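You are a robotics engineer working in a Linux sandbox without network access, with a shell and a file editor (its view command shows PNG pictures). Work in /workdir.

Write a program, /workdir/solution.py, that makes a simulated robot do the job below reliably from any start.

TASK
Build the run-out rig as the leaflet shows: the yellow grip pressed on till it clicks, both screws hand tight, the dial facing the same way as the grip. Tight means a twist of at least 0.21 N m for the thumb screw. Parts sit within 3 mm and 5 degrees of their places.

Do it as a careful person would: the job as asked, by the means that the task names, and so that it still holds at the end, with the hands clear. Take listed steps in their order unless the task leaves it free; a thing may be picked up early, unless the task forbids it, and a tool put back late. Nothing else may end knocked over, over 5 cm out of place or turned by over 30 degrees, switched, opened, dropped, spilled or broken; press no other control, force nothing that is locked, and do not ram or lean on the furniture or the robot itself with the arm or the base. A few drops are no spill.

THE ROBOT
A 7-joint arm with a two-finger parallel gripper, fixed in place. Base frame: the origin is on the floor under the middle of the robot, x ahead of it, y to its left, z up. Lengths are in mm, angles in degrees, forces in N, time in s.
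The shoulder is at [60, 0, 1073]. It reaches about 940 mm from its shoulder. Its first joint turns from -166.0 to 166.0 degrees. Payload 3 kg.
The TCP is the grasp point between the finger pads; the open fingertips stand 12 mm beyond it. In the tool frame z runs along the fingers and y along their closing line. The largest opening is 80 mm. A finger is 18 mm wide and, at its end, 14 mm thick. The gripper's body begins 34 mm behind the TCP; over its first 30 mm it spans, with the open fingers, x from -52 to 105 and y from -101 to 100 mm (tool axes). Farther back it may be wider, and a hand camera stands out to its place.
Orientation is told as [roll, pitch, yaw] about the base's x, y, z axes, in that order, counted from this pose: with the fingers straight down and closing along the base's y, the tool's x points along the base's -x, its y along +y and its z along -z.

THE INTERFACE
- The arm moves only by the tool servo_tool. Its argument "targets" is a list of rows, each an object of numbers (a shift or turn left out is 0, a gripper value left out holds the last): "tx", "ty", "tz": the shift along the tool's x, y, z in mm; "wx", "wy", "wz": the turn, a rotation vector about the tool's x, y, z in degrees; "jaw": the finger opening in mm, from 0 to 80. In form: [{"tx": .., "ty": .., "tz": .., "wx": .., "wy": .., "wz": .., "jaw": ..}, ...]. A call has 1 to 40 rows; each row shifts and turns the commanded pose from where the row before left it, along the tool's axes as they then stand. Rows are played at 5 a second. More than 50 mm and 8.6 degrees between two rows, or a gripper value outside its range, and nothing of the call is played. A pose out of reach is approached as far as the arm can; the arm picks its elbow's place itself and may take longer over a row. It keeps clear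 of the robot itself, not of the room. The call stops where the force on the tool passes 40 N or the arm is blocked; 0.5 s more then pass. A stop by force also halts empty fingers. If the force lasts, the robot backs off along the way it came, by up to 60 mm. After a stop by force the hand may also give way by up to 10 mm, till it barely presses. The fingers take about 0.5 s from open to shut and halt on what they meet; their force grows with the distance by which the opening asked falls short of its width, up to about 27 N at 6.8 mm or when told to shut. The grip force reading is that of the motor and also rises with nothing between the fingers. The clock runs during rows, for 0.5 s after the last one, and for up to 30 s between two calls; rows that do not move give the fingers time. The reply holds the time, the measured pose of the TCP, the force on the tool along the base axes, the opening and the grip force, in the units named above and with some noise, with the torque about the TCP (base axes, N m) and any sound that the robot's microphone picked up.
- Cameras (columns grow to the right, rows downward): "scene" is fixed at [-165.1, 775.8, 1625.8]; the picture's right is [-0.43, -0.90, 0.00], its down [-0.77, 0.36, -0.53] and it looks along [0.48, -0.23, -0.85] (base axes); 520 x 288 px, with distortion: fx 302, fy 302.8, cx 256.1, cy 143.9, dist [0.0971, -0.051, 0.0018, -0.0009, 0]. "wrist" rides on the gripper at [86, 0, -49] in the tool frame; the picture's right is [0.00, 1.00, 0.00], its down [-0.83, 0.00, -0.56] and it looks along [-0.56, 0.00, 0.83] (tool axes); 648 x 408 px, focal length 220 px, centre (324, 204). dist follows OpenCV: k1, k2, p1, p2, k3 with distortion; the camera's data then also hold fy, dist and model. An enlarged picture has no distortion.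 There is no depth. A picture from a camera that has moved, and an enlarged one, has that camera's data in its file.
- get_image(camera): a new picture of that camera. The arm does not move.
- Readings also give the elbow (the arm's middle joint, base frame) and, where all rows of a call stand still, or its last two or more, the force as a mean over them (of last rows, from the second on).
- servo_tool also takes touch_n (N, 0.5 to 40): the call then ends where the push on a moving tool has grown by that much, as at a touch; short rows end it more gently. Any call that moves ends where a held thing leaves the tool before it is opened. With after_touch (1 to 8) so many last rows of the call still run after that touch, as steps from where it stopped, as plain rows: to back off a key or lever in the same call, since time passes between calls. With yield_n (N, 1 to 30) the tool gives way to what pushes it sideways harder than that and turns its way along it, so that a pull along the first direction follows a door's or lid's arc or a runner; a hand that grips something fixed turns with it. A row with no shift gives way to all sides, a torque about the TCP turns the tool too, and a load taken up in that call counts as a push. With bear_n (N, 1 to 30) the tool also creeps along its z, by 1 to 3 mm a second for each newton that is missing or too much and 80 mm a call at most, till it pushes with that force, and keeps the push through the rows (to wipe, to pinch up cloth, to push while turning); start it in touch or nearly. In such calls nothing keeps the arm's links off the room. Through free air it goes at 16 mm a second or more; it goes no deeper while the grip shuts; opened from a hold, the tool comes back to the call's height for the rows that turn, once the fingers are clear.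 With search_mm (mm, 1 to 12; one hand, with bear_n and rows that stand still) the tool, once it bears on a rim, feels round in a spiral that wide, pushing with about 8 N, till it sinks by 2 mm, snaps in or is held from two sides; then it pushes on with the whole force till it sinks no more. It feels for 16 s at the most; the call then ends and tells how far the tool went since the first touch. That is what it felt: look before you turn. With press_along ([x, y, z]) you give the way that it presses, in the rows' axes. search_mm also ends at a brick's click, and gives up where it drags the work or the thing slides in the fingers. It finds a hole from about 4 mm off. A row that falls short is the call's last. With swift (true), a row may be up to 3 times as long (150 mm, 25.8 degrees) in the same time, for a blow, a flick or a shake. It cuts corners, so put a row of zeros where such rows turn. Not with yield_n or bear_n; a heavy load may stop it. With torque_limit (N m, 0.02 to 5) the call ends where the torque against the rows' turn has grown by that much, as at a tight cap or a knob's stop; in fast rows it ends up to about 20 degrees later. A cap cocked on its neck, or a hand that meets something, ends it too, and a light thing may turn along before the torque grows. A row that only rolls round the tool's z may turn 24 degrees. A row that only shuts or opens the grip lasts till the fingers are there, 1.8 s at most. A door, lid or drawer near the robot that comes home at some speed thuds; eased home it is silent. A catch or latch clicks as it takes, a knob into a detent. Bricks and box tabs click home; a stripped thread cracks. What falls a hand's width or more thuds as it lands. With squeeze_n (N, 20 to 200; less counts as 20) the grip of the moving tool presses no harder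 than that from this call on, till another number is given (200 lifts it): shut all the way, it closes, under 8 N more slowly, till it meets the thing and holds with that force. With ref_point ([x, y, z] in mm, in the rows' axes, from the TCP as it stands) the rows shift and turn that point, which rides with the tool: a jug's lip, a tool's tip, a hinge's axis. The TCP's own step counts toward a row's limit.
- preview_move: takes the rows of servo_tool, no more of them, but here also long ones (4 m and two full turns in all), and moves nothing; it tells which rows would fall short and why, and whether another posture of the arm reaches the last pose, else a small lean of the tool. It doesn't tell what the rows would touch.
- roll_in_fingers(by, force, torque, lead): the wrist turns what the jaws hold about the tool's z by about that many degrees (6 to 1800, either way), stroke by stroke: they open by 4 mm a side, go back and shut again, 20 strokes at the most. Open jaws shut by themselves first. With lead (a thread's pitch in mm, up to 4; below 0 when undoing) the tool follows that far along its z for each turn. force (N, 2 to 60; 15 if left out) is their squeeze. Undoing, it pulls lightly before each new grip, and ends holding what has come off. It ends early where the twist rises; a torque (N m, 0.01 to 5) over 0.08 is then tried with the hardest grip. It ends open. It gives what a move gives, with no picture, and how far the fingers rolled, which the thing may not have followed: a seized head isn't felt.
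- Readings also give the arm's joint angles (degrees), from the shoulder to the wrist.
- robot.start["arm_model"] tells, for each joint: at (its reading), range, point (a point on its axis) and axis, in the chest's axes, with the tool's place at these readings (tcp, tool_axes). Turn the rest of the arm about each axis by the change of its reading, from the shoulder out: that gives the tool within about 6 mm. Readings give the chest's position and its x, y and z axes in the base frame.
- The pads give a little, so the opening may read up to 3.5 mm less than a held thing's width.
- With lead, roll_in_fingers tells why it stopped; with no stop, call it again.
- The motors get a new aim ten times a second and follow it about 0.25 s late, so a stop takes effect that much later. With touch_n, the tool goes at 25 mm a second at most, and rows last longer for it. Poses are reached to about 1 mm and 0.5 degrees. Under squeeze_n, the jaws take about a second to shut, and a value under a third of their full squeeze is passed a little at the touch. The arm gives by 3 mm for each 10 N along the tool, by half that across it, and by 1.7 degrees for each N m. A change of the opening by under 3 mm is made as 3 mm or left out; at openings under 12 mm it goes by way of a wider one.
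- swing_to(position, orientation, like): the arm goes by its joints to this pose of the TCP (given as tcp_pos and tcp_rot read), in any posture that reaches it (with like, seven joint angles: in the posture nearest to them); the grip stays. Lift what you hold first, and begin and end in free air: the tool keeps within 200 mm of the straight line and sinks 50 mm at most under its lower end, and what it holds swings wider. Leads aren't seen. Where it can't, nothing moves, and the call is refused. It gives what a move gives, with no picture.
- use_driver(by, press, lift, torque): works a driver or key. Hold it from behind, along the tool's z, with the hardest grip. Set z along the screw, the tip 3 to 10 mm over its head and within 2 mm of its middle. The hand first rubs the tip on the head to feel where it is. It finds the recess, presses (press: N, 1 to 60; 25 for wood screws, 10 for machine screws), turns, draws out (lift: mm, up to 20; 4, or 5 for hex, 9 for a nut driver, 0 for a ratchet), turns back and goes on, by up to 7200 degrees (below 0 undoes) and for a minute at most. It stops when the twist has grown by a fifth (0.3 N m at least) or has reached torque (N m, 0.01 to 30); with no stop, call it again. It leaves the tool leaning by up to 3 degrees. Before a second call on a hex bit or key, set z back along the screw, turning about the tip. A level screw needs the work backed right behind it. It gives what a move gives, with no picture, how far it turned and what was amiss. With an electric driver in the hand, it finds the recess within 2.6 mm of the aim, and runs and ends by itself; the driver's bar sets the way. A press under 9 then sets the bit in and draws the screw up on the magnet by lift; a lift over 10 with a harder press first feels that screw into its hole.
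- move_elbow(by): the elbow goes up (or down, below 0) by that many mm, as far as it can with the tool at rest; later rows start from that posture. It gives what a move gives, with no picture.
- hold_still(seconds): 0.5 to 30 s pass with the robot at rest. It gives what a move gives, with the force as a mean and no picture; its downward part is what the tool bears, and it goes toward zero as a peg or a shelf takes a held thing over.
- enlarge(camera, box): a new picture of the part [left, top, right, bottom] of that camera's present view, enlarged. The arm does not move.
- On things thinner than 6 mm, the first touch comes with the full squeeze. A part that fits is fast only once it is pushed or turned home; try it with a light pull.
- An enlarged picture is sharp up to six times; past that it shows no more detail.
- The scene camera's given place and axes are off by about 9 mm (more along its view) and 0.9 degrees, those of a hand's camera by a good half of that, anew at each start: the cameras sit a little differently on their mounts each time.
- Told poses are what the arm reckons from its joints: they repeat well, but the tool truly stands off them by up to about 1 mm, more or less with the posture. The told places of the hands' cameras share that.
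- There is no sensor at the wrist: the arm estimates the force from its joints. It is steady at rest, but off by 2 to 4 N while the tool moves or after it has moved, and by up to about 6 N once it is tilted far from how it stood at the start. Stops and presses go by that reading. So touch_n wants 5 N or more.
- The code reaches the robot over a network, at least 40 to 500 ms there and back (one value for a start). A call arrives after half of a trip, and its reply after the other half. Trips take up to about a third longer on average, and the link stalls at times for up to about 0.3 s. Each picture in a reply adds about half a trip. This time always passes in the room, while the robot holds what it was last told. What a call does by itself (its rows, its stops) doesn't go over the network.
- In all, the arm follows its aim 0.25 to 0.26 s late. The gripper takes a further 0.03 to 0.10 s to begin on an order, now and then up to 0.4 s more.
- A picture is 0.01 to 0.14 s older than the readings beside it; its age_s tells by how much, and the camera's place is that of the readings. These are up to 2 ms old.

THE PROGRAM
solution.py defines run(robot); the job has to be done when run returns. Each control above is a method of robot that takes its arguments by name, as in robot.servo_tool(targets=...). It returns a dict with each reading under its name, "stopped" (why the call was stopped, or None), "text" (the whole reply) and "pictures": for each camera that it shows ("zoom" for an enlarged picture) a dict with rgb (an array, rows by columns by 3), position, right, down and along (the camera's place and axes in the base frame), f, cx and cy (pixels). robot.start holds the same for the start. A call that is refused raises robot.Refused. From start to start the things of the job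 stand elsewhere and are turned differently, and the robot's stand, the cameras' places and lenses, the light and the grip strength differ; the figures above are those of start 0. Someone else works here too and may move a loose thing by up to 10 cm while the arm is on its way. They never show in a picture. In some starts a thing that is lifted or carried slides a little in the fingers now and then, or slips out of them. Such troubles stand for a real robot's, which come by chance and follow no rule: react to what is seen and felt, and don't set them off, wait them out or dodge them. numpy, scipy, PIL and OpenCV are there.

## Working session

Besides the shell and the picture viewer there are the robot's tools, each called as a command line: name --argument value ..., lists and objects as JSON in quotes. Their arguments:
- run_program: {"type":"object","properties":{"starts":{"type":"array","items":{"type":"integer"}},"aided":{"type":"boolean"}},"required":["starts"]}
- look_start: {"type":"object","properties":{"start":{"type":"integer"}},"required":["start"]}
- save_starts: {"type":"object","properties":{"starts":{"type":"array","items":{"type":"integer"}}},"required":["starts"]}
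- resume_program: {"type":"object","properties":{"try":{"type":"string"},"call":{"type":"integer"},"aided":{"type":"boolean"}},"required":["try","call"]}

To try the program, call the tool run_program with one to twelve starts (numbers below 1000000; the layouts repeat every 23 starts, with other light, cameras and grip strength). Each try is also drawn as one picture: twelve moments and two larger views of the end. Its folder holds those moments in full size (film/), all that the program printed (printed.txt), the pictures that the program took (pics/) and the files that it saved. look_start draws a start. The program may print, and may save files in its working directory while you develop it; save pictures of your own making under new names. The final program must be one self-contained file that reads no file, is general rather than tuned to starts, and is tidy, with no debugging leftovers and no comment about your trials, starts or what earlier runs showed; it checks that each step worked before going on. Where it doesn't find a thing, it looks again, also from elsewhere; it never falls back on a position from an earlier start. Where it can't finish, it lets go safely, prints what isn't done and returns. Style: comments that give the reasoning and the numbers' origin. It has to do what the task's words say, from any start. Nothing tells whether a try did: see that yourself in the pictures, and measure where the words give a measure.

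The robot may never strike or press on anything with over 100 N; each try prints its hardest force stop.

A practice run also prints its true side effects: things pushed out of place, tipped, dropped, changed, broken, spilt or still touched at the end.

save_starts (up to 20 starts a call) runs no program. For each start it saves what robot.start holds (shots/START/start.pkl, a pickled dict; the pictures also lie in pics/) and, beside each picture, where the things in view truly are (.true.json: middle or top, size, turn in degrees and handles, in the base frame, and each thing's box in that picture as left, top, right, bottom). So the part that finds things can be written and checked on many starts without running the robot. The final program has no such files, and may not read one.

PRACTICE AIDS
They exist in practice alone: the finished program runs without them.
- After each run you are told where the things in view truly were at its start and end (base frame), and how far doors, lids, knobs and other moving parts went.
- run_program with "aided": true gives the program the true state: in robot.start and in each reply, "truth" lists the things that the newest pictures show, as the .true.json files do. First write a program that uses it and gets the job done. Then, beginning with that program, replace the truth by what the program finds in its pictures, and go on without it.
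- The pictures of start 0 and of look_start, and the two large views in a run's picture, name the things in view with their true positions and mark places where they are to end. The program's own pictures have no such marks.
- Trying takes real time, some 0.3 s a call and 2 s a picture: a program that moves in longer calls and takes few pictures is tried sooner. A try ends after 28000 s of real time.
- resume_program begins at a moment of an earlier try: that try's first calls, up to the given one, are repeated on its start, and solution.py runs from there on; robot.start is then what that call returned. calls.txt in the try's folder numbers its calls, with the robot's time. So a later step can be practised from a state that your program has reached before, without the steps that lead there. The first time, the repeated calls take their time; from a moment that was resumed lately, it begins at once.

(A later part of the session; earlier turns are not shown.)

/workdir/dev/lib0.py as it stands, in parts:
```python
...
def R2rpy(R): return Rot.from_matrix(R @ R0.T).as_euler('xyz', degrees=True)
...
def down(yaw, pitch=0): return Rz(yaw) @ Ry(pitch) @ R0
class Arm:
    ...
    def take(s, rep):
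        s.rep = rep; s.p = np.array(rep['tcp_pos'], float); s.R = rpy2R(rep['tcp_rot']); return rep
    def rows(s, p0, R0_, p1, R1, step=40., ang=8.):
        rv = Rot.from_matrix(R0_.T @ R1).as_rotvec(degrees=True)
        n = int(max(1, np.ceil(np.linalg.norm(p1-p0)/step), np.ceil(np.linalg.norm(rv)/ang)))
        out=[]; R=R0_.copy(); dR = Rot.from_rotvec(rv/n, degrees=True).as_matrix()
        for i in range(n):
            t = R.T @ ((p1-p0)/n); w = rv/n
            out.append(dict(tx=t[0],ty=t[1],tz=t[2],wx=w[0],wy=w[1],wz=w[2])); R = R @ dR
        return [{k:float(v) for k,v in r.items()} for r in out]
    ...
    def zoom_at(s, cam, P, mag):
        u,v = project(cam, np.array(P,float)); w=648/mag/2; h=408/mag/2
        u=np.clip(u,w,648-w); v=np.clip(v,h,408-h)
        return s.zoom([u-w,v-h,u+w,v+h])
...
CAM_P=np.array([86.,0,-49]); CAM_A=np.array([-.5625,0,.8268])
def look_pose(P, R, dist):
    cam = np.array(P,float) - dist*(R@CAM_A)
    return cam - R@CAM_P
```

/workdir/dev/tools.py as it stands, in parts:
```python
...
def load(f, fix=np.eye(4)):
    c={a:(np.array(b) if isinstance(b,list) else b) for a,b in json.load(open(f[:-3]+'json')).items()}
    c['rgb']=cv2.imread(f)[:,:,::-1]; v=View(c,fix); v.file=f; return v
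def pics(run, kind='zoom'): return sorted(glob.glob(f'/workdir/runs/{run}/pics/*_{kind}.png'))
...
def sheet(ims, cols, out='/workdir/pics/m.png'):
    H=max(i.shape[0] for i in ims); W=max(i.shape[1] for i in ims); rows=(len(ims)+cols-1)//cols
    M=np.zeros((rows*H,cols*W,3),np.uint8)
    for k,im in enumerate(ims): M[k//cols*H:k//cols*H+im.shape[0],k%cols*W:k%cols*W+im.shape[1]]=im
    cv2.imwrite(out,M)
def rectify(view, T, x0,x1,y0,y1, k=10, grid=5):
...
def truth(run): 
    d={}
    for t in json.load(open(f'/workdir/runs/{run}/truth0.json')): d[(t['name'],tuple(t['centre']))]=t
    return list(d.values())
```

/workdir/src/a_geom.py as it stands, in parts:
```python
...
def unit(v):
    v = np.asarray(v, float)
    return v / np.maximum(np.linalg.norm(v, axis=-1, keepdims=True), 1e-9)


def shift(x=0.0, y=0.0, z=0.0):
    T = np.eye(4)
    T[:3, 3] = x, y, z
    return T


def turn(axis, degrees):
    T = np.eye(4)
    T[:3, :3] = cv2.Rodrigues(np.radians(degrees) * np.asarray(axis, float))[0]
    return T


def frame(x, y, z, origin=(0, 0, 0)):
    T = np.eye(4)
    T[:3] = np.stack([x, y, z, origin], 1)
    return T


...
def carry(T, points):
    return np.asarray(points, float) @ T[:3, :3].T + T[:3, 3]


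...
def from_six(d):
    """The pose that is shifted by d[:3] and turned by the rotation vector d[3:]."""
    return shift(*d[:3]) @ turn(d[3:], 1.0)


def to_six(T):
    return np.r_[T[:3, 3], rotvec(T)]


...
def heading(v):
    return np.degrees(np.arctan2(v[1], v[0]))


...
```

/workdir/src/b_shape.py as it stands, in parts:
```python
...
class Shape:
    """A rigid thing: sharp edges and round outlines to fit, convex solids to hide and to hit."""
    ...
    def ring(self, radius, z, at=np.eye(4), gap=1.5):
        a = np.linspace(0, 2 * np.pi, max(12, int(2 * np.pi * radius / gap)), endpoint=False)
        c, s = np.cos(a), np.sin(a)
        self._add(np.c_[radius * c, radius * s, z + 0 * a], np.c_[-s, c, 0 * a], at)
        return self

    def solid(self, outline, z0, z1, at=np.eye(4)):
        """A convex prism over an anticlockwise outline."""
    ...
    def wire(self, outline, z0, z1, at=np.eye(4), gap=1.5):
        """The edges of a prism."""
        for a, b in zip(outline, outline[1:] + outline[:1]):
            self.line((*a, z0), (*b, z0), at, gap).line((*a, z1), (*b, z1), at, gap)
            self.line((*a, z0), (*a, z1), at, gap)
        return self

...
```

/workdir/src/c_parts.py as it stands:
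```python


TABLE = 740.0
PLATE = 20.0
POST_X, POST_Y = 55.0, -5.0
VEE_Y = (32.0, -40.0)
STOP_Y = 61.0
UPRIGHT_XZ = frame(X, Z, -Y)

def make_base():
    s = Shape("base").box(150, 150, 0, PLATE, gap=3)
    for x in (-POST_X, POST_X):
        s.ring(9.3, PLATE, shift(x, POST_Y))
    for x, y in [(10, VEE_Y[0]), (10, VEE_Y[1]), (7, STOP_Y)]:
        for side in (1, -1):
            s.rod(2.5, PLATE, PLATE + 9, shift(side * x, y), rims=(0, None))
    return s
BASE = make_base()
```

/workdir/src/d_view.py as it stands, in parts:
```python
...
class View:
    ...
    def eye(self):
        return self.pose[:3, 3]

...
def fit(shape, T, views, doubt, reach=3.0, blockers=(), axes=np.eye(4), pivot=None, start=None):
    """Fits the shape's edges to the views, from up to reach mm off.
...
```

View /workdir/pics/m.png

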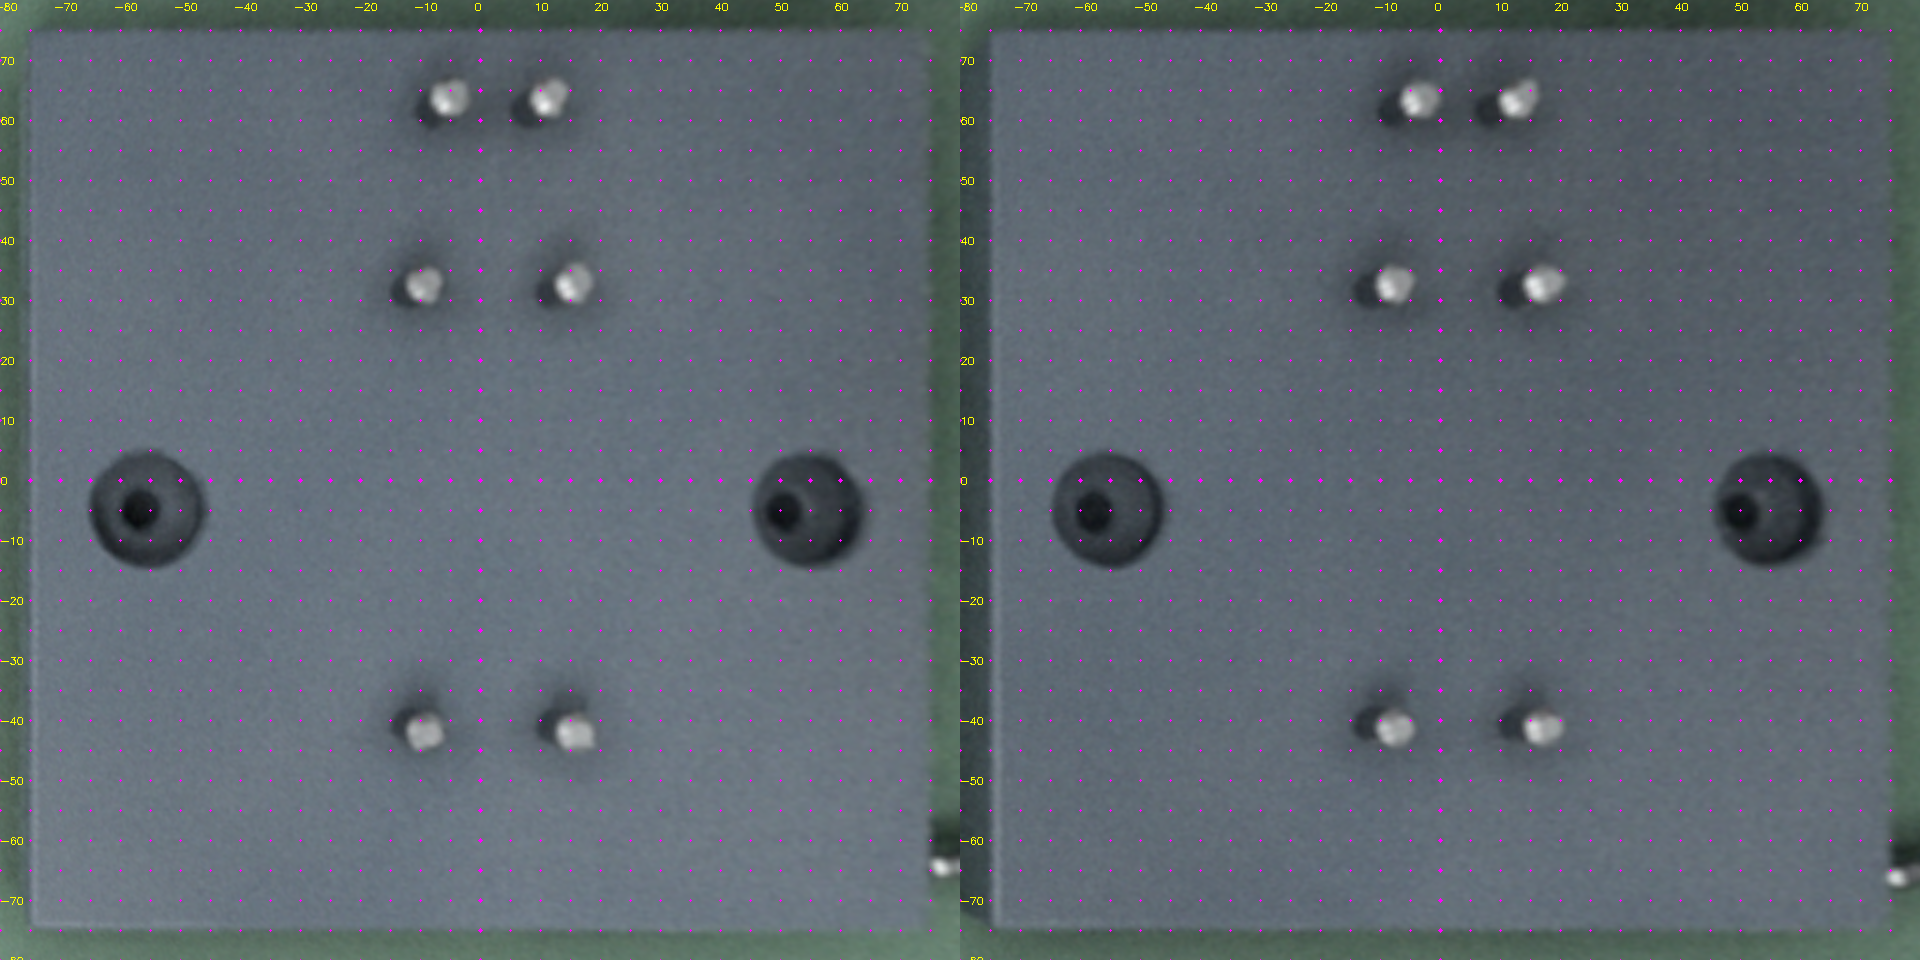

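```bash
cd /workdir; cat dev/lib0.py > solution.py; cat >> solution.py <<'EOF'
import time, json
def run(robot):
    a=Arm(robot); log=[]
    json.dump(robot.start['truth'],open('truth0.json','w'))
    def swing(p,R):
        try: a.take(robot.swing_to(position=[float(x) for x in p],orientation=[float(x) for x in R2rpy(R)])); return True
        except robot.Refused as e: print('refused',e); return False
    def mv(p,R=None):
        R=a.R if R is None else R
        a.take(robot.servo_tool(targets=a.rows(a.p,a.R,np.array(p,float),R)+[{}]))
        if a.rep['stopped']: print(a.rep['stopped'])
    def shot(name,P,yaw,pitch,d,size):
        R=down(yaw,pitch); p=look_pose(P,R,d)
        if a.p[2]<950: mv([a.p[0],a.p[1],960])
        if not swing([p[0],p[1],max(p[2],960)],R): return
        mv(p,R)
        cam=dict(position=a.p+a.R@CAM_P,along=a.R@CAM_A,right=a.R[:,1],down=a.R@np.array([-.8268,0,-.5625]),f=220.3,cx=324,cy=204)
        z=a.zoom_at(cam,P,min(6,d*408/220/size))
        log.append((name,a.p.tolist(),a.rep['tcp_rot']))
        json.dump(log,open('log.json','w'))
    B=[474,87,760]
    for yaw,pitch,d,size in((0,0,230,210),(90,0,230,210),(-90,0,230,210),(180,0,230,210),(0,30,260,200),(0,0,350,210),(90,-30,260,160)): shot('base',B,yaw,pitch,d,size)
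    shot('pins',[474,133,762],0,-25,170,50); shot('pins',[474,133,762],0,34,170,50); shot('hole',[419,81,760],0,34,170,50); shot('hole',[419,81,760],0,0,170,50)
    for name,P,size,yaws in (('vee',[386,-58,756],60,(53,-37)),('stop',[649,323,759],60,(60,)),('bridge',[390,-117,746],110,(84,)),('grip',[348,96,749],50,(90,)),('pillar',[404,462,769],75,(110,)),('bush',[419,380,751],50,(70,)),('dial',[663,-232,750],90,(159,69)),('screw',[625,-279,749],80,(53,))):
        shot(name,P,yaws[0]-(90 if name=='stop' else 0),34,210,size)
        for y in yaws: shot(name,P,y,-30 if name not in('stop','dial','screw') else -10,190,size)
    shot('bar',[566,369,880],30,-40,190,50); shot('bar',[566,369,820],0,-30,280,170); shot('pblock',[551,295,770],-12,20,300,140); shot('dblock',[537,-215,782],0,25,220,140); shot('leaflet',[800,97,873],-5,0,400,420); shot('leaflet',[800,97,873],70,-10,400,420)
EOF
```

```text
(no output)
```

run_program --starts '[3]' --aided true

```text
start 3: the program ran to its end; ended at 234 s after 136 calls; force stops 0; side effects: none; picture: runs/009_start3/film.png
truly, at the start (base frame, mm): rig base middle [474.0, 87.0, 754.0], turned 1.0 degrees; vee block middle [386.0, -58.0, 756.0], turned -37.0 degrees; vee block middle [323.0, 303.0, 756.0], turned 165.0 degrees; end stop middle [649.0, 323.0, 759.0], turned -169.0 degrees; test bar middle [566.0, 369.0, 818.0], turned -102.0 degrees; bridge pillar middle [404.0, 462.0, 769.0], turned -79.0 degrees; bridge pillar middle [464.0, 351.0, 769.0], turned 158.0 degrees; gauge bridge middle [390.0, -117.0, 746.0], turned -6.0 degrees; brass bush middle [419.0, 380.0, 751.0], turned -49.0 degrees; dial gauge middle [663.0, -232.0, 750.0], turned 69.0 degrees; turning grip middle [348.0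, 96.0, 749.0], turned -168.0 degrees; thumb screw middle [606.0, 32.0, 749.0], turned 159.0 degrees; thumb screw middle [625.0, -279.0, 749.0], turned -127.0 degrees; dial block middle [537.0, -215.0, 761.0], turned -90.0 degrees; leaflet middle [800.0, 97.0, 873.0], turned -95.0 degrees; pillar block middle [551.0, 295.0, 755.0], turned -102.0 degrees
truly, at the end (base frame, mm): rig base middle [474.0, 87.0, 754.0], turned 1.0 degrees; vee block middle [386.0, -58.0, 756.0], turned -37.0 degrees; vee block middle [323.0, 303.0, 756.0], turned 165.0 degrees; end stop middle [649.0, 323.0, 759.0], turned -169.0 degrees; test bar middle [566.0, 369.0, 818.0], turned -102.0 degrees; bridge pillar middle [404.0, 462.0, 769.0], turned -79.0 degrees; bridge pillar middle [464.0, 351.0, 769.0], turned 158.0 degrees; gauge bridge middle [390.0, -117.0, 746.0], turned -6.0 degrees; brass bush middle [419.0, 380.0, 751.0], turned -49.0 degrees; dial gauge middle [663.0, -232.0, 750.0], turned 69.0 degrees; turning grip middle [348.0, 96.0, 749.0], turned -168.0 degrees; thumb screw middle [606.0, 32.0, 749.0], turned 159.0 degrees; thumb screw middle [625.0, -279.0, 749.0], turned -127.0 degrees; leaflet middle [800.0, 97.0, 873.0], turned -95.0 degrees; dial block middle [537.0, -215.0, 761.0], turned -90.0 degrees
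```

```bash
cd /workdir; cat >> src/d_view.py <<'EOF'


def solve_mount(views, fits, shape):
    """The wrist camera's mounting error and the shape's pose, from its fits in single views.

    The thing stands flat on the table, and the mount is off by about 5 mm and 0.5 degrees.
    """
    slack = np.diag(np.square([0.25] * 3 + [0.03] * 3))     # what the arm's own reckoning adds
    roots = [np.linalg.cholesky(np.linalg.inv(np.linalg.inv(f.information) + slack)).T for f in fits]
    first = fits[0].pose

    def unpack(x):
        at = first[:3, 3] + [x[6], x[7], 0]
        return from_six(x[:6]), shift(at[0], at[1], TABLE + x[8]) @ turn(Z, heading(first[:3, 0]) + x[9])

    def misfit(x):
        fix, T = unpack(x)
        out = [x[:3] / 5.0, x[3:6] / 0.6, [x[8] / 0.7]]
        for view, found, root in zip(views, fits, roots):
            seen = view.pose @ inv(view.told @ fix) @ T
            local = shift(*carry(found.pose, shape.middle))
            out.append(root @ to_six(inv(local) @ seen @ inv(found.pose) @ local))
        return np.concatenate(out)

    best = least_squares(misfit, np.zeros(10), loss="soft_l1", f_scale=2.0, diff_step=None)
    return (*unpack(best.x), np.abs(best.fun[7:]).reshape(-1, 6).max(1))
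EOF
sed -i 's/^VEE_Y.*/VEE_Y = (31.0, -41.0)/; s/\[(10, VEE_Y\[0\]), (10, VEE_Y\[1\]), (7, STOP_Y)\]/[(12, VEE_Y[0]), (12, VEE_Y[1]), (8, STOP_Y)]/; s/ring(9.3/ring(9.6/' src/c_parts.py
cat > /tmp/t2.py <<'EOF'
exec(open('/workdir/dev/tools.py').read())
log=json.load(open('runs/009_start3/log.json')); fs=pics('009_start3')
M=[]
for (n,p,r),f in zip(log,fs):
    T=frame(*(Rotation.from_euler('xyz',r,degrees=True).as_matrix()@np.diag([-1,1,-1])).T,p)
    M.append(to_six(inv(T)@load(f).told))
print('mount',np.mean(M,0),np.std(M,0))
for run,sl in (('008_start9',slice(5,11)),('008_start3',slice(5,11)),('009_start3',slice(0,7))):
    b=[t for t in truth(run) if t['name']=='rig base'][0]
    T=shift(*b['centre'][:2],TABLE)@turn(Z,b['yaw']); fix=np.eye(4)
    for it in range(3):
        vs=[load(f,fix) for f in pics(run)[sl]]
        rs=[fit(BASE,T,[v],[10,10,10,1,1,3],reach=[14,4,1.5][it]) for v in vs]
        fix,T,res=solve_mount(vs,rs,BASE)
    print(run,to_six(fix),to_six(T),res)
    for r in rs: print('   ',to_six(inv(T)@r.pose),round(r.support,2))
pickle.dump((fix,T),open('/tmp/fix3.pkl','wb'))
V={}
for (n,p,r),f in zip(log,fs): V.setdefault(n,[]).append(load(f,fix))
def side(v,c):
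    d=v.eye-c; d[2]=0; d=unit(d); return frame(np.cross(Z,d),Z,d,c)
P=T@shift(z=PLATE)
sheet([rectify(V['pins'][1],P,-22,22,20,70,k=12,grid=2),rectify(V['pins'][0],T@shift(12,0,0)@frame(-Y,Z,-X),-70,-20,5,45,k=12,grid=2),rectify(V['hole'][0],P,-77,-35,-25,15,k=12,grid=2),
  rectify(V['base'][6],T@shift(0,-75,0)@frame(X,Z,-Y),30,80,-5,35,k=12,grid=2),rectify(V['pins'][0],T@shift(-12,0,0)@frame(-Y,Z,-X),-70,-20,5,45,k=12,grid=2),rectify(V['hole'][1],P,-77,-35,-25,15,k=12,grid=2)],3)
EOF
python3 /tmp/t2.py
```

```text
mount [ 86.02   0.39 -48.38 -26.83 -26.81  87.07] [0.53 0.31 0.27 0.08 0.07 0.04]
008_start9 [ 0.14 -2.7  -1.48 -0.   -0.24  0.19] [443.61 553.78 739.65   0.     0.    31.36] [1.51 1.57 2.   1.81 1.45 2.35]
    [ 0.05 -0.22  0.17 -0.32 -0.06  0.04] 0.97
    [-0.08  0.21 -0.12  0.3   0.11  0.  ] 0.93
    [-0.1  -0.07  0.49  0.18  0.22 -0.04] 0.9
    [-0.08  0.15 -0.23  0.07  0.39 -0.04] 0.95
    [ 0.37 -0.17 -0.38  0.19  0.05  0.05] 0.85
    [ 0.09  0.2  -0.71 -0.1  -0.02  0.05] 0.88
008_start3 [ 6.84  0.38 -0.99  0.28  0.56  0.24] [473.19  87.96 739.76   0.     0.     1.06] [1.12 1.04 0.5  1.84 1.21 2.13]
    [ 0.07 -0.19 -0.19 -0.21  0.08 -0.02] 0.88
    [0.2  0.07 0.02 0.26 0.06 0.09] 0.92
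    [-0.04  0.07 -0.1   0.09  0.05 -0.02] 0.89
    [ 0.08  0.19 -0.08  0.44  0.25 -0.02] 0.92
    [-0.31 -0.29 -0.05  0.07  0.15  0.04] 0.83
    [-0.76  0.14  0.82 -0.08  0.08 -0.02] 0.82
009_start3 [ 7.33 -0.71 -1.83  0.14  0.44  0.33] [472.94  87.58 739.85   0.     0.     0.93] [1.45 1.13 1.9  3.04 1.49 1.34 1.26]
    [-0.46 -0.02  0.32 -0.1   0.07  0.01] 0.81
    [ 0.05 -0.06  0.25  0.03 -0.21 -0.1 ] 0.83
    [ 0.36 -0.24 -0.67 -0.12 -0.09 -0.02] 0.89
    [-0.17  0.09 -0.88 -0.34 -0.03  0.12] 0.88
    [ 0.31 -0.4  -0.03 -0.01 -0.33 -0.01] 0.97
    [-0.52  0.18  0.49  0.01  0.07  0.03] 0.82
    [ 0.    0.35 -0.   -0.06 -0.01 -0.13] 0.8
```

View /workdir/pics/m.png

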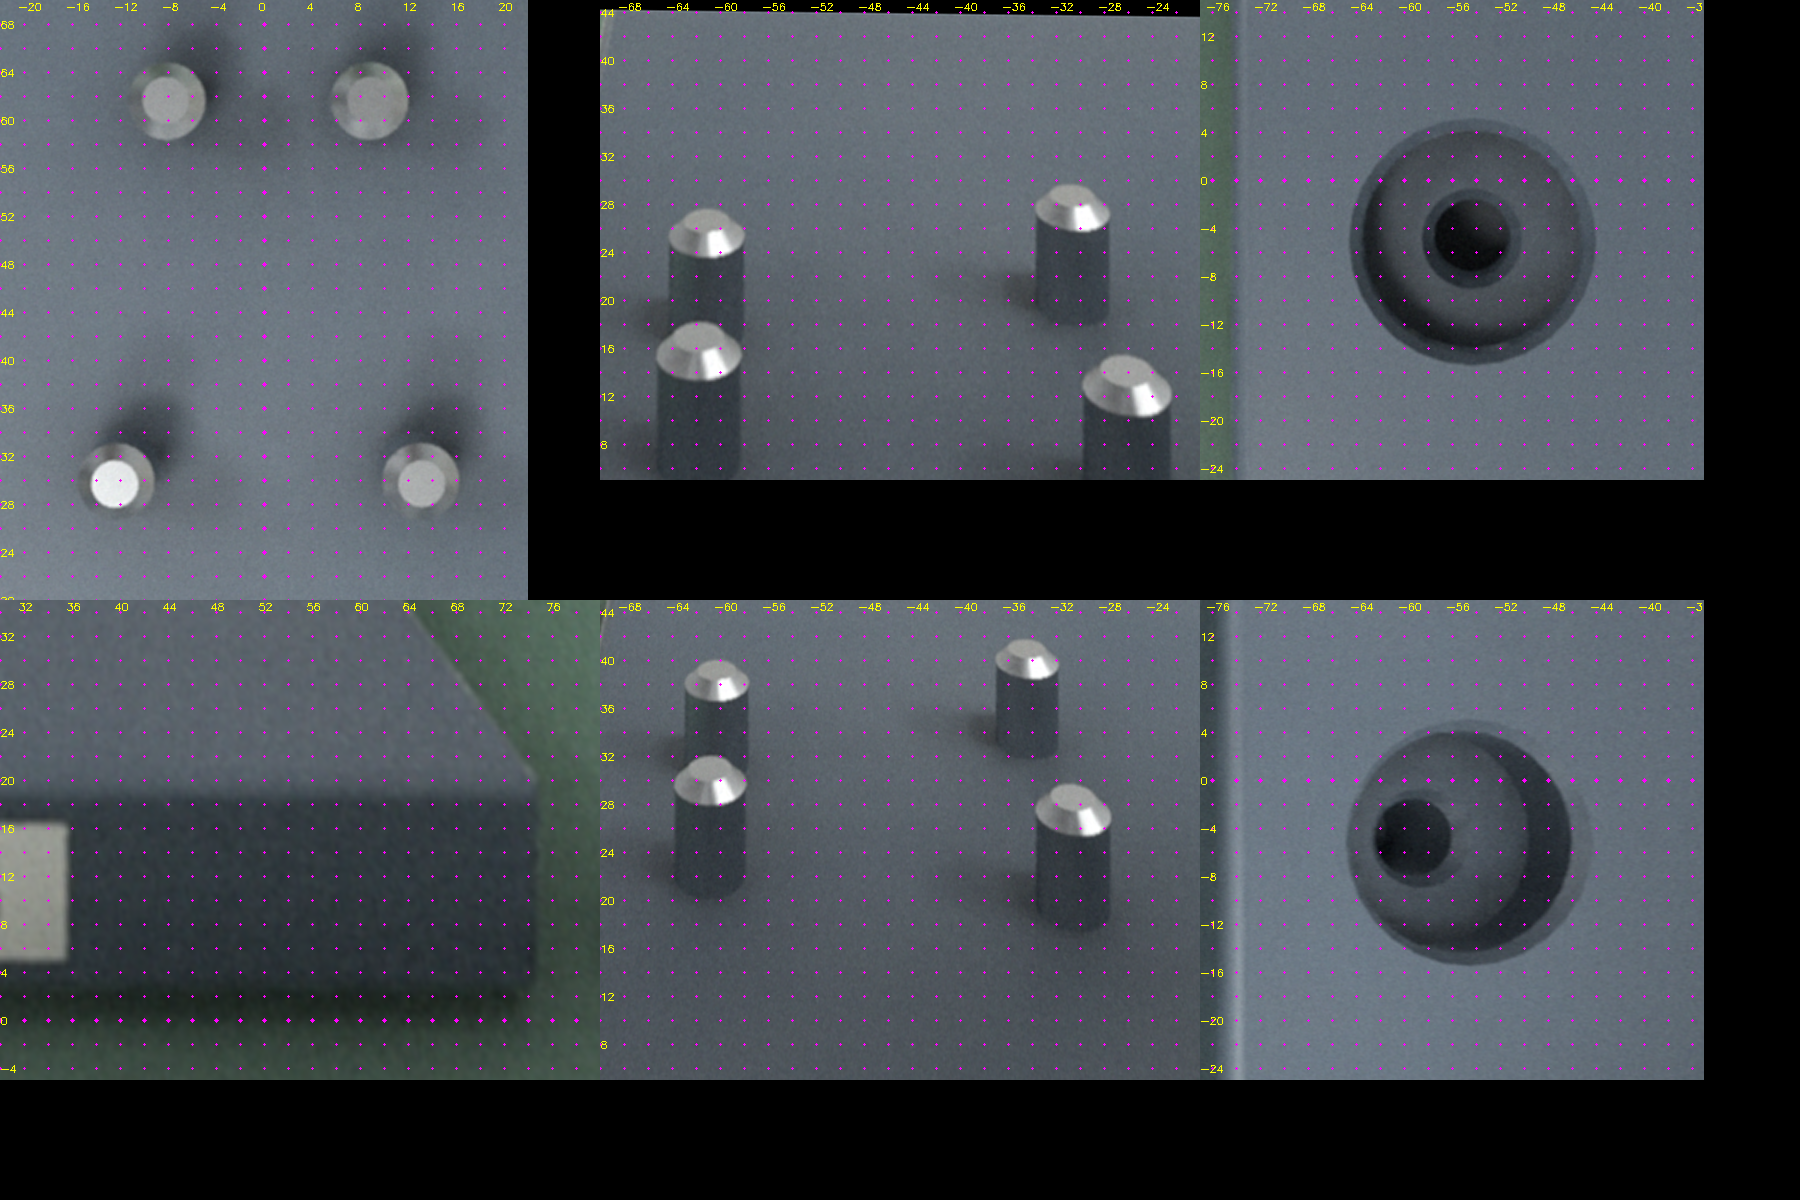

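```bash
cd /workdir; cat > /tmp/t3.py <<'EOF'
exec(open('/workdir/dev/tools.py').read())
log=json.load(open('runs/009_start3/log.json')); fs=pics('009_start3')
for (n,p,r),f in list(zip(log,fs))[:14]:
    T=frame(*(Rotation.from_euler('xyz',r,degrees=True).as_matrix()@np.diag([-1,1,-1])).T,p)
    print(n,p,r,to_six(inv(T)@load(f).told))
fix,T=pickle.load(open('/tmp/fix3.pkl','rb'))
V={}
for (n,p,r),f in zip(log,fs): V.setdefault(n,[]).append(load(f,fix))
def side(v,c):
    d=v.eye-c; d[2]=0; d=unit(d); return frame(np.cross(Z,d),Z,d,c)
def at(x,y,yaw): return shift(x,y,TABLE)@turn(Z,yaw)
vee=Shape('vee').wire([(-20,0),(20,0),(20,33),(15,33),(0,18),(-15,33),(-20,33)],-11,11,UPRIGHT_XZ).solid([(0,0),(20,0),(20,33),(15,33),(0,18)],-11,11,UPRIGHT_XZ).solid([(-20,0),(0,0),(0,18),(-15,33),(-20,33)],-11,11,UPRIGHT_XZ)
D=[3,3,.5,.1,.1,3]
def F(s,T,vs):
    r=fit(s,T,vs,D,reach=3); print(s.name,to_six(r.pose),r.support); return r.pose
Tv=F(vee,at(386,-58,-37),V['vee'])
Tp=F(Shape('p').rod(9,0,53).rod(6,53,59),at(404,462,0),V['pillar'])
Tb=F(Shape('b').rod(7,0,11).rod(11,11,23,rims=(0,1)),at(419,380,0),V['bush'])
Tg=F(Shape('g').rod(15,0,18,rims=(0,1)),at(348,96,0),V['grip'])
Tr=F(Shape('r').rod(6,30,140).rod(4,140,152,rims=(0,1)),at(566,369,0),V['bar'])
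Tbr=F(Shape('br').box(140,26,0,12),at(390,-117,-6),V['bridge'])
k=11
sheet([rectify(V['vee'][1],Tv@shift(0,-11,0)@UPRIGHT_XZ,-24,24,-4,40,k,2),rectify(V['pillar'][1],side(V['pillar'][1],Tp[:3,3]),-24,24,22,66,k,2),rectify(V['bush'][1],side(V['bush'][1],Tb[:3,3]),-24,24,-8,36,k,2),
 rectify(V['grip'][1],side(V['grip'][1],Tg[:3,3]),-24,24,-12,32,k,2),rectify(V['bar'][0],side(V['bar'][0],Tr[:3,3]),-24,24,118,162,k,2),rectify(V['bush'][0],Tb@shift(z=23),-24,24,-22,22,k,2),
 rectify(V['bridge'][0],Tbr@shift(z=12),25,73,-22,22,k,2),rectify(V['bridge'][0],Tbr@shift(z=12),-24,24,-22,22,k,2),rectify(V['pillar'][0],Tp@shift(z=59),-24,24,-22,22,k,2)],3)
EOF
python3 /tmp/t3.py
```

```text
base [430.3, 87.2, 901.0] [0.0, 0.1, 0.1] [ 86.58   0.35 -48.05 -26.88 -26.88  87.07]
base [474.4, 43.2, 901.3] [0.1, -0.1, 89.9] [ 85.62   0.93 -48.35 -26.75 -26.84  87.05]
base [473.5, 130.2, 901.2] [-0.1, 0.0, -89.8] [ 86.5   -0.38 -48.4  -26.83 -26.74  87.11]
base [517.2, 87.0, 901.2] [0.1, -0.1, -180.0] [ 85.32  -0.22 -48.15 -26.69 -26.82  87.06]
base [504.9, 86.4, 934.0] [0.1, 30.1, 0.4] [ 86.28   0.54 -48.35 -26.82 -26.86  87.08]
base [363.1, 87.0, 1000.3] [-0.1, -0.1, 0.3] [ 86.41   0.57 -48.35 -26.83 -26.81  87.09]
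base [474.4, -48.6, 874.1] [-0.3, -29.9, 90.1] [ 85.75   0.42 -48.27 -26.7  -26.81  87.03]
pins [427.0, 133.1, 841.6] [-0.2, -25.0, 0.0] [ 86.68   0.13 -48.37 -26.83 -26.71  87.07]
pins [516.8, 133.7, 843.2] [-0.2, 34.0, -0.1] [ 85.94   0.15 -48.18 -27.11 -26.51  86.99]
hole [462.7, 81.2, 842.5] [-0.2, 34.0, -0.1] [ 86.19   0.55 -48.38 -26.9  -26.76  87.09]
hole [408.6, 80.7, 851.5] [-0.5, 0.1, -0.3] [ 86.39   0.33 -47.85 -26.94 -26.78  87.08]
vee [411.2, -24.0, 876.4] [0.0, 34.1, 53.1] [ 85.39   0.7  -48.46 -26.84 -26.82  87.04]
vee [342.2, -115.5, 839.3] [0.0, -30.0, 53.3] [ 86.17   0.35 -48.59 -26.88 -26.82  87.03]
vee [328.7, -14.7, 879.8] [0.4, -30.0, -37.3] [ 87.41   0.25 -48.85 -26.87 -26.75  87.08]
vee [386.16 -57.08 740.22   0.     0.   -37.27] 0.866177
p [403.21 462.72 739.46  -0.01   0.03   0.  ] 0.9209486
b [418.45 381.17 740.53  -0.     0.     0.  ] 0.80944324
g [348.1   97.   740.42   0.    -0.    -0.  ] 0.82047325
r [562.62 368.92 740.27   0.03  -0.     0.  ] 0.78047013
br [ 389.34 -116.39  739.24    0.05    0.05   -6.23] 0.8162528
```

View /workdir/pics/m.png

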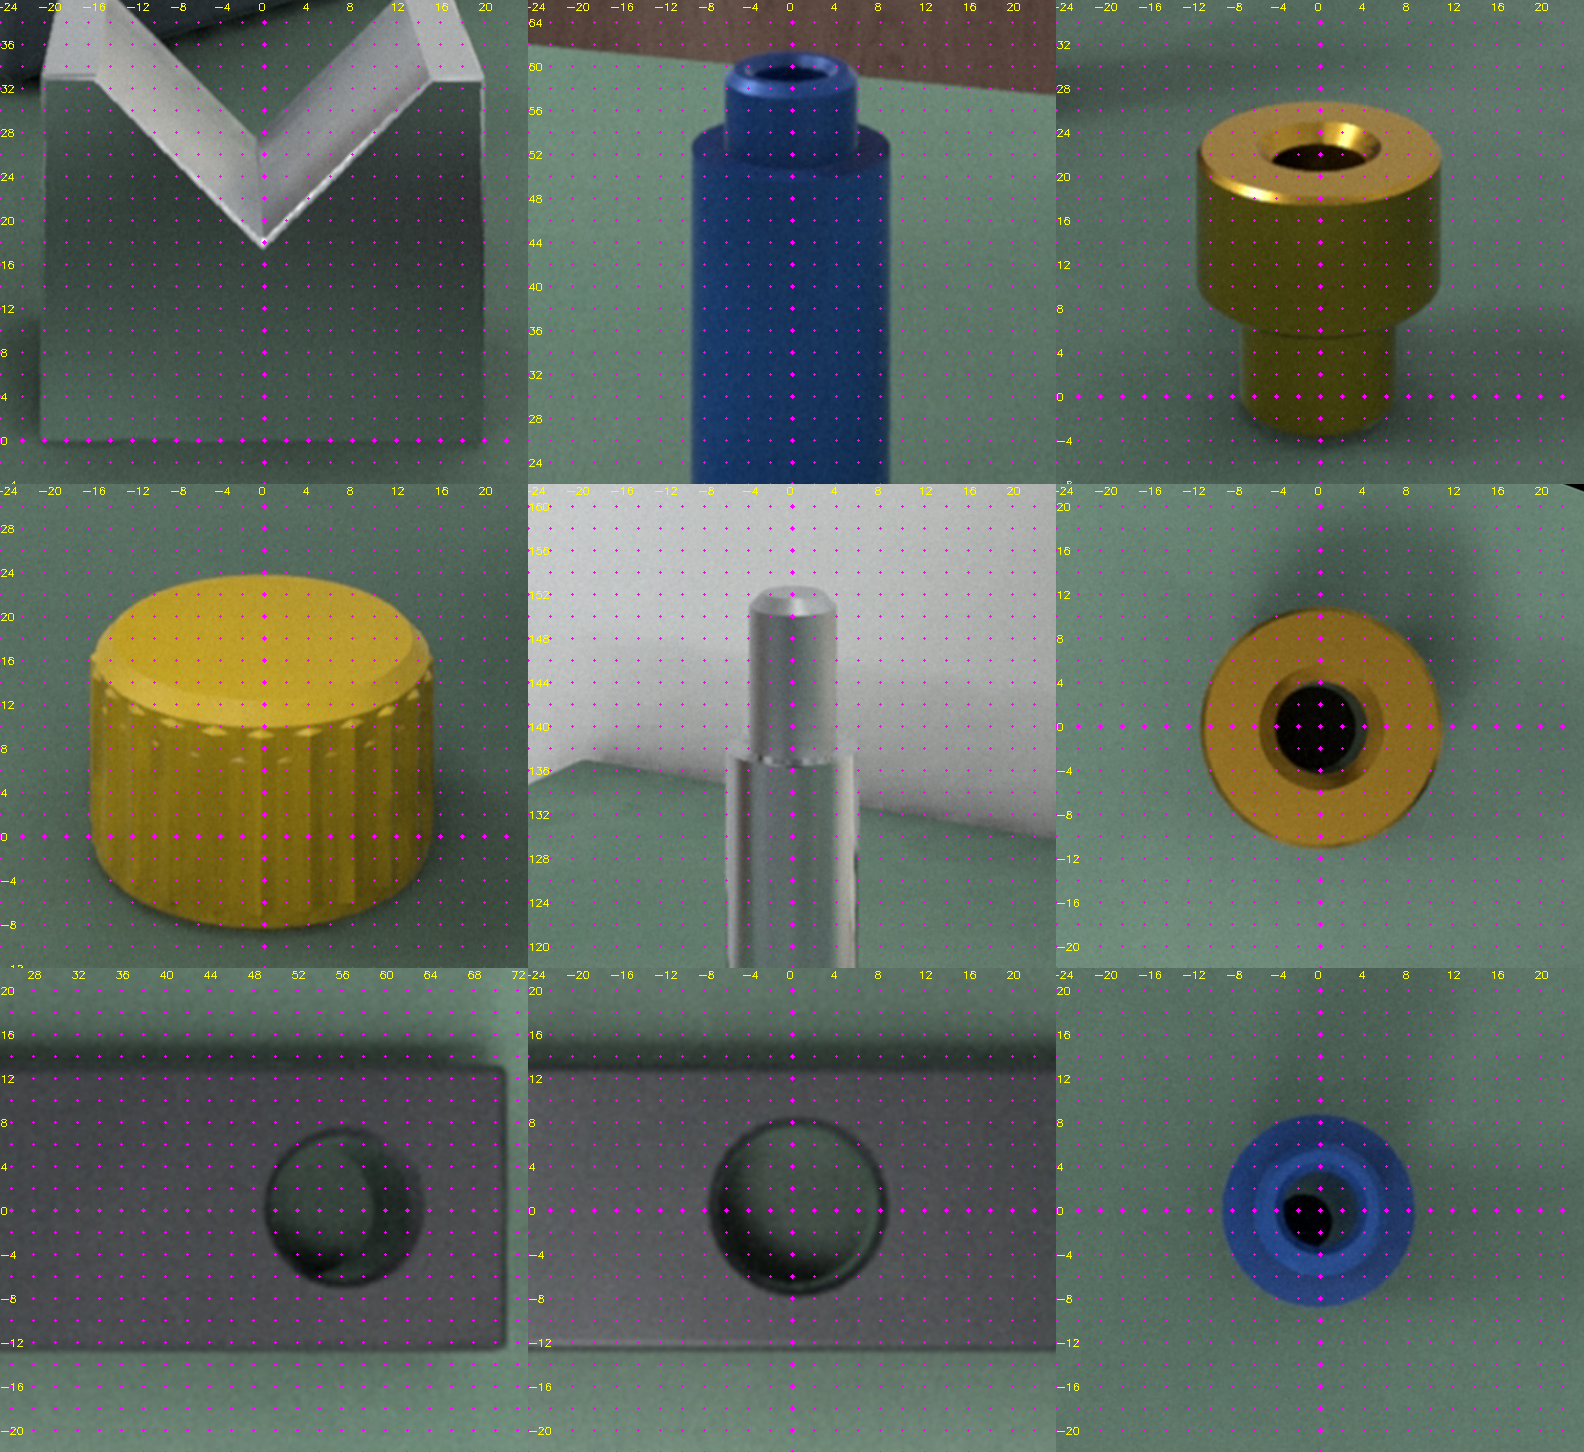

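```bash
cd /workdir; cat > src/c_parts.py <<'EOF'


TABLE = 740.0
PLATE = 19.0
POST_X, POST_Y = 55.0, -5.0
VEE_Y = (31.0, -41.0)
STOP_Y = 61.0
UPRIGHT_XZ = frame(X, Z, -Y)

def make_base(PLATE=19.0,foot=3,h=10,W=150,vy=VEE_Y,sy=STOP_Y,px=POST_X,py=POST_Y):
    s = Shape("base").box(W, W, foot, PLATE, gap=3)
    for x in (-px, px):
        s.ring(10.2, PLATE, shift(x, py)).ring(9.2, PLATE-0.2, shift(x, py))
    for x, y in [(12, vy[0]), (12, vy[1]), (8, sy)]:
        for side in (1, -1):
            s.rod(3, PLATE, PLATE + h, shift(side * x, y), rims=(0, 1.2))
    return s
BASE = make_base()
EOF
cat > /tmp/t4.py <<'EOF'
exec(open('/workdir/dev/tools.py').read())
log=json.load(open('runs/009_start3/log.json')); fs=pics('009_start3')
def ld(i,fix,tcp):
    v=load(fs[i],fix)
    if tcp:
        n,p,r=log[i]
        M=from_six([86,0,-48.5,-26.83,-26.81,87.07])
        Tt=v.told@inv(M); Tt[:3,3]=p; v.told=Tt@M; v.pose=v.told@fix
    return v
for tcp in (0,1):
    T=shift(474,87,740)@turn(Z,1); fix=pickle.load(open('/tmp/fix3.pkl','rb'))[0]
    for it in range(3):
        vs=[ld(i,fix,tcp) for i in range(7)]
        rs=[fit(BASE,T,[v],[10,10,10,1,1,3],reach=[4,2,1.2][it]) for v in vs]
        fix,T,res=solve_mount(vs,rs,BASE)
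    print(tcp,to_six(fix),to_six(T),res)
    for r in rs: print('   ',to_six(inv(T)@r.pose),round(r.support,2))
V={}
for i,(n,p,r) in enumerate(log): V.setdefault(n,[]).append(ld(i,fix,1))
# single pins and holes, free in 3D
vs=V['base']+V['pins']+V['hole']
for x,y in [(12,31),(-12,31),(12,-41),(-12,-41),(8,61),(-8,61)]:
    s=Shape('p').rod(3,25,29,rims=(None,1.2)); r=fit(s,T@shift(x,y),vs,[3,3,3,.01,.01,.01],1.2); print((inv(T)@r.pose)[:3,3],r.support)
for x in (55,-55):
    s=Shape('p').ring(10.2,19).ring(9.2,18).solid([(0,0),(1,0),(0,1)],0,1); r=fit(s,T@shift(x,-5),vs,[3,3,3,.01,.01,.01],1.0); print((inv(T)@r.pose)[:3,3],r.support)
k=8
Td=shift(663,-232,749.5)@turn(Z,69); Ts=shift(625,-279,749)@turn(Z,-127)
sheet([rectify(V['dial'][0],Td,-45,45,-60,60,k,2),rectify(V['dial'][0],Td@shift(z=9.5),-45,45,-60,60,k,2),rectify(V['screw'][0],Ts@shift(z=4),-25,25,-60,60,k,2)],3)
sheet([V['dial'][1].rgb[::-1,::-1,::-1],V['dial'][2].rgb[::-1,::-1,::-1],V['screw'][1].rgb[::-1,::-1,::-1]],3,'pics/m2.png')
pickle.dump((fix,T,V),open('/tmp/V3.pkl','wb'))
EOF
python3 /tmp/t4.py
```

```text
0 [ 7.13 -0.74 -0.58  0.23  0.49  0.18] [472.95  87.57 739.7    0.     0.     1.09] [1.38 0.9  1.7  3.   1.11 1.3  1.31]
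    [-0.24 -0.01  0.32 -0.18  0.17 -0.03] 0.82
    [ 0.08  0.06  0.27 -0.05 -0.18 -0.06] 0.84
    [ 0.27 -0.21 -0.54 -0.09 -0.18  0.06] 0.79
    [-0.19  0.12 -0.78 -0.29 -0.08  0.18] 0.79
    [-0.03 -0.3  -0.02 -0.12 -0.18 -0.01] 0.83
    [-0.29  0.32  0.29 -0.13  0.15 -0.03] 0.82
    [ 0.06 -0.21  0.28  0.1   0.   -0.12] 0.71
1 [ 7.19 -0.69 -0.7   0.23  0.5   0.17] [473.43  87.18 740.     0.     0.     1.1 ] [1.34 1.52 1.67 2.09 1.1  1.13 1.36]
    [-0.2   0.14  0.49 -0.17  0.17 -0.03] 0.82
    [ 0.41  0.07  0.29 -0.04 -0.18 -0.06] 0.84
    [ 0.24 -0.35 -0.54 -0.1  -0.18  0.06] 0.79
    [-0.06  0.12 -0.49 -0.28 -0.08  0.19] 0.79
    [-0.16 -0.29 -0.23 -0.12 -0.18 -0.01] 0.83
    [-0.35  0.26  0.28 -0.13  0.15 -0.02] 0.82
    [-0.12 -0.22  0.3   0.11 -0.01 -0.11] 0.71
[12.14 31.07 -0.24] 0.7870673
[-11.92  31.03  -0.24] 0.7460796
[ 12.25 -40.85  -0.11] 0.76031816
[-11.86 -40.87  -0.29] 0.73710334
[ 8.12 61.17 -0.26] 0.7855469
[-7.92 61.19 -0.2 ] 0.8151854
[55.39 -4.97  0.94] 0.64939266
[-54.75  -5.     0.81] 0.69247204
```

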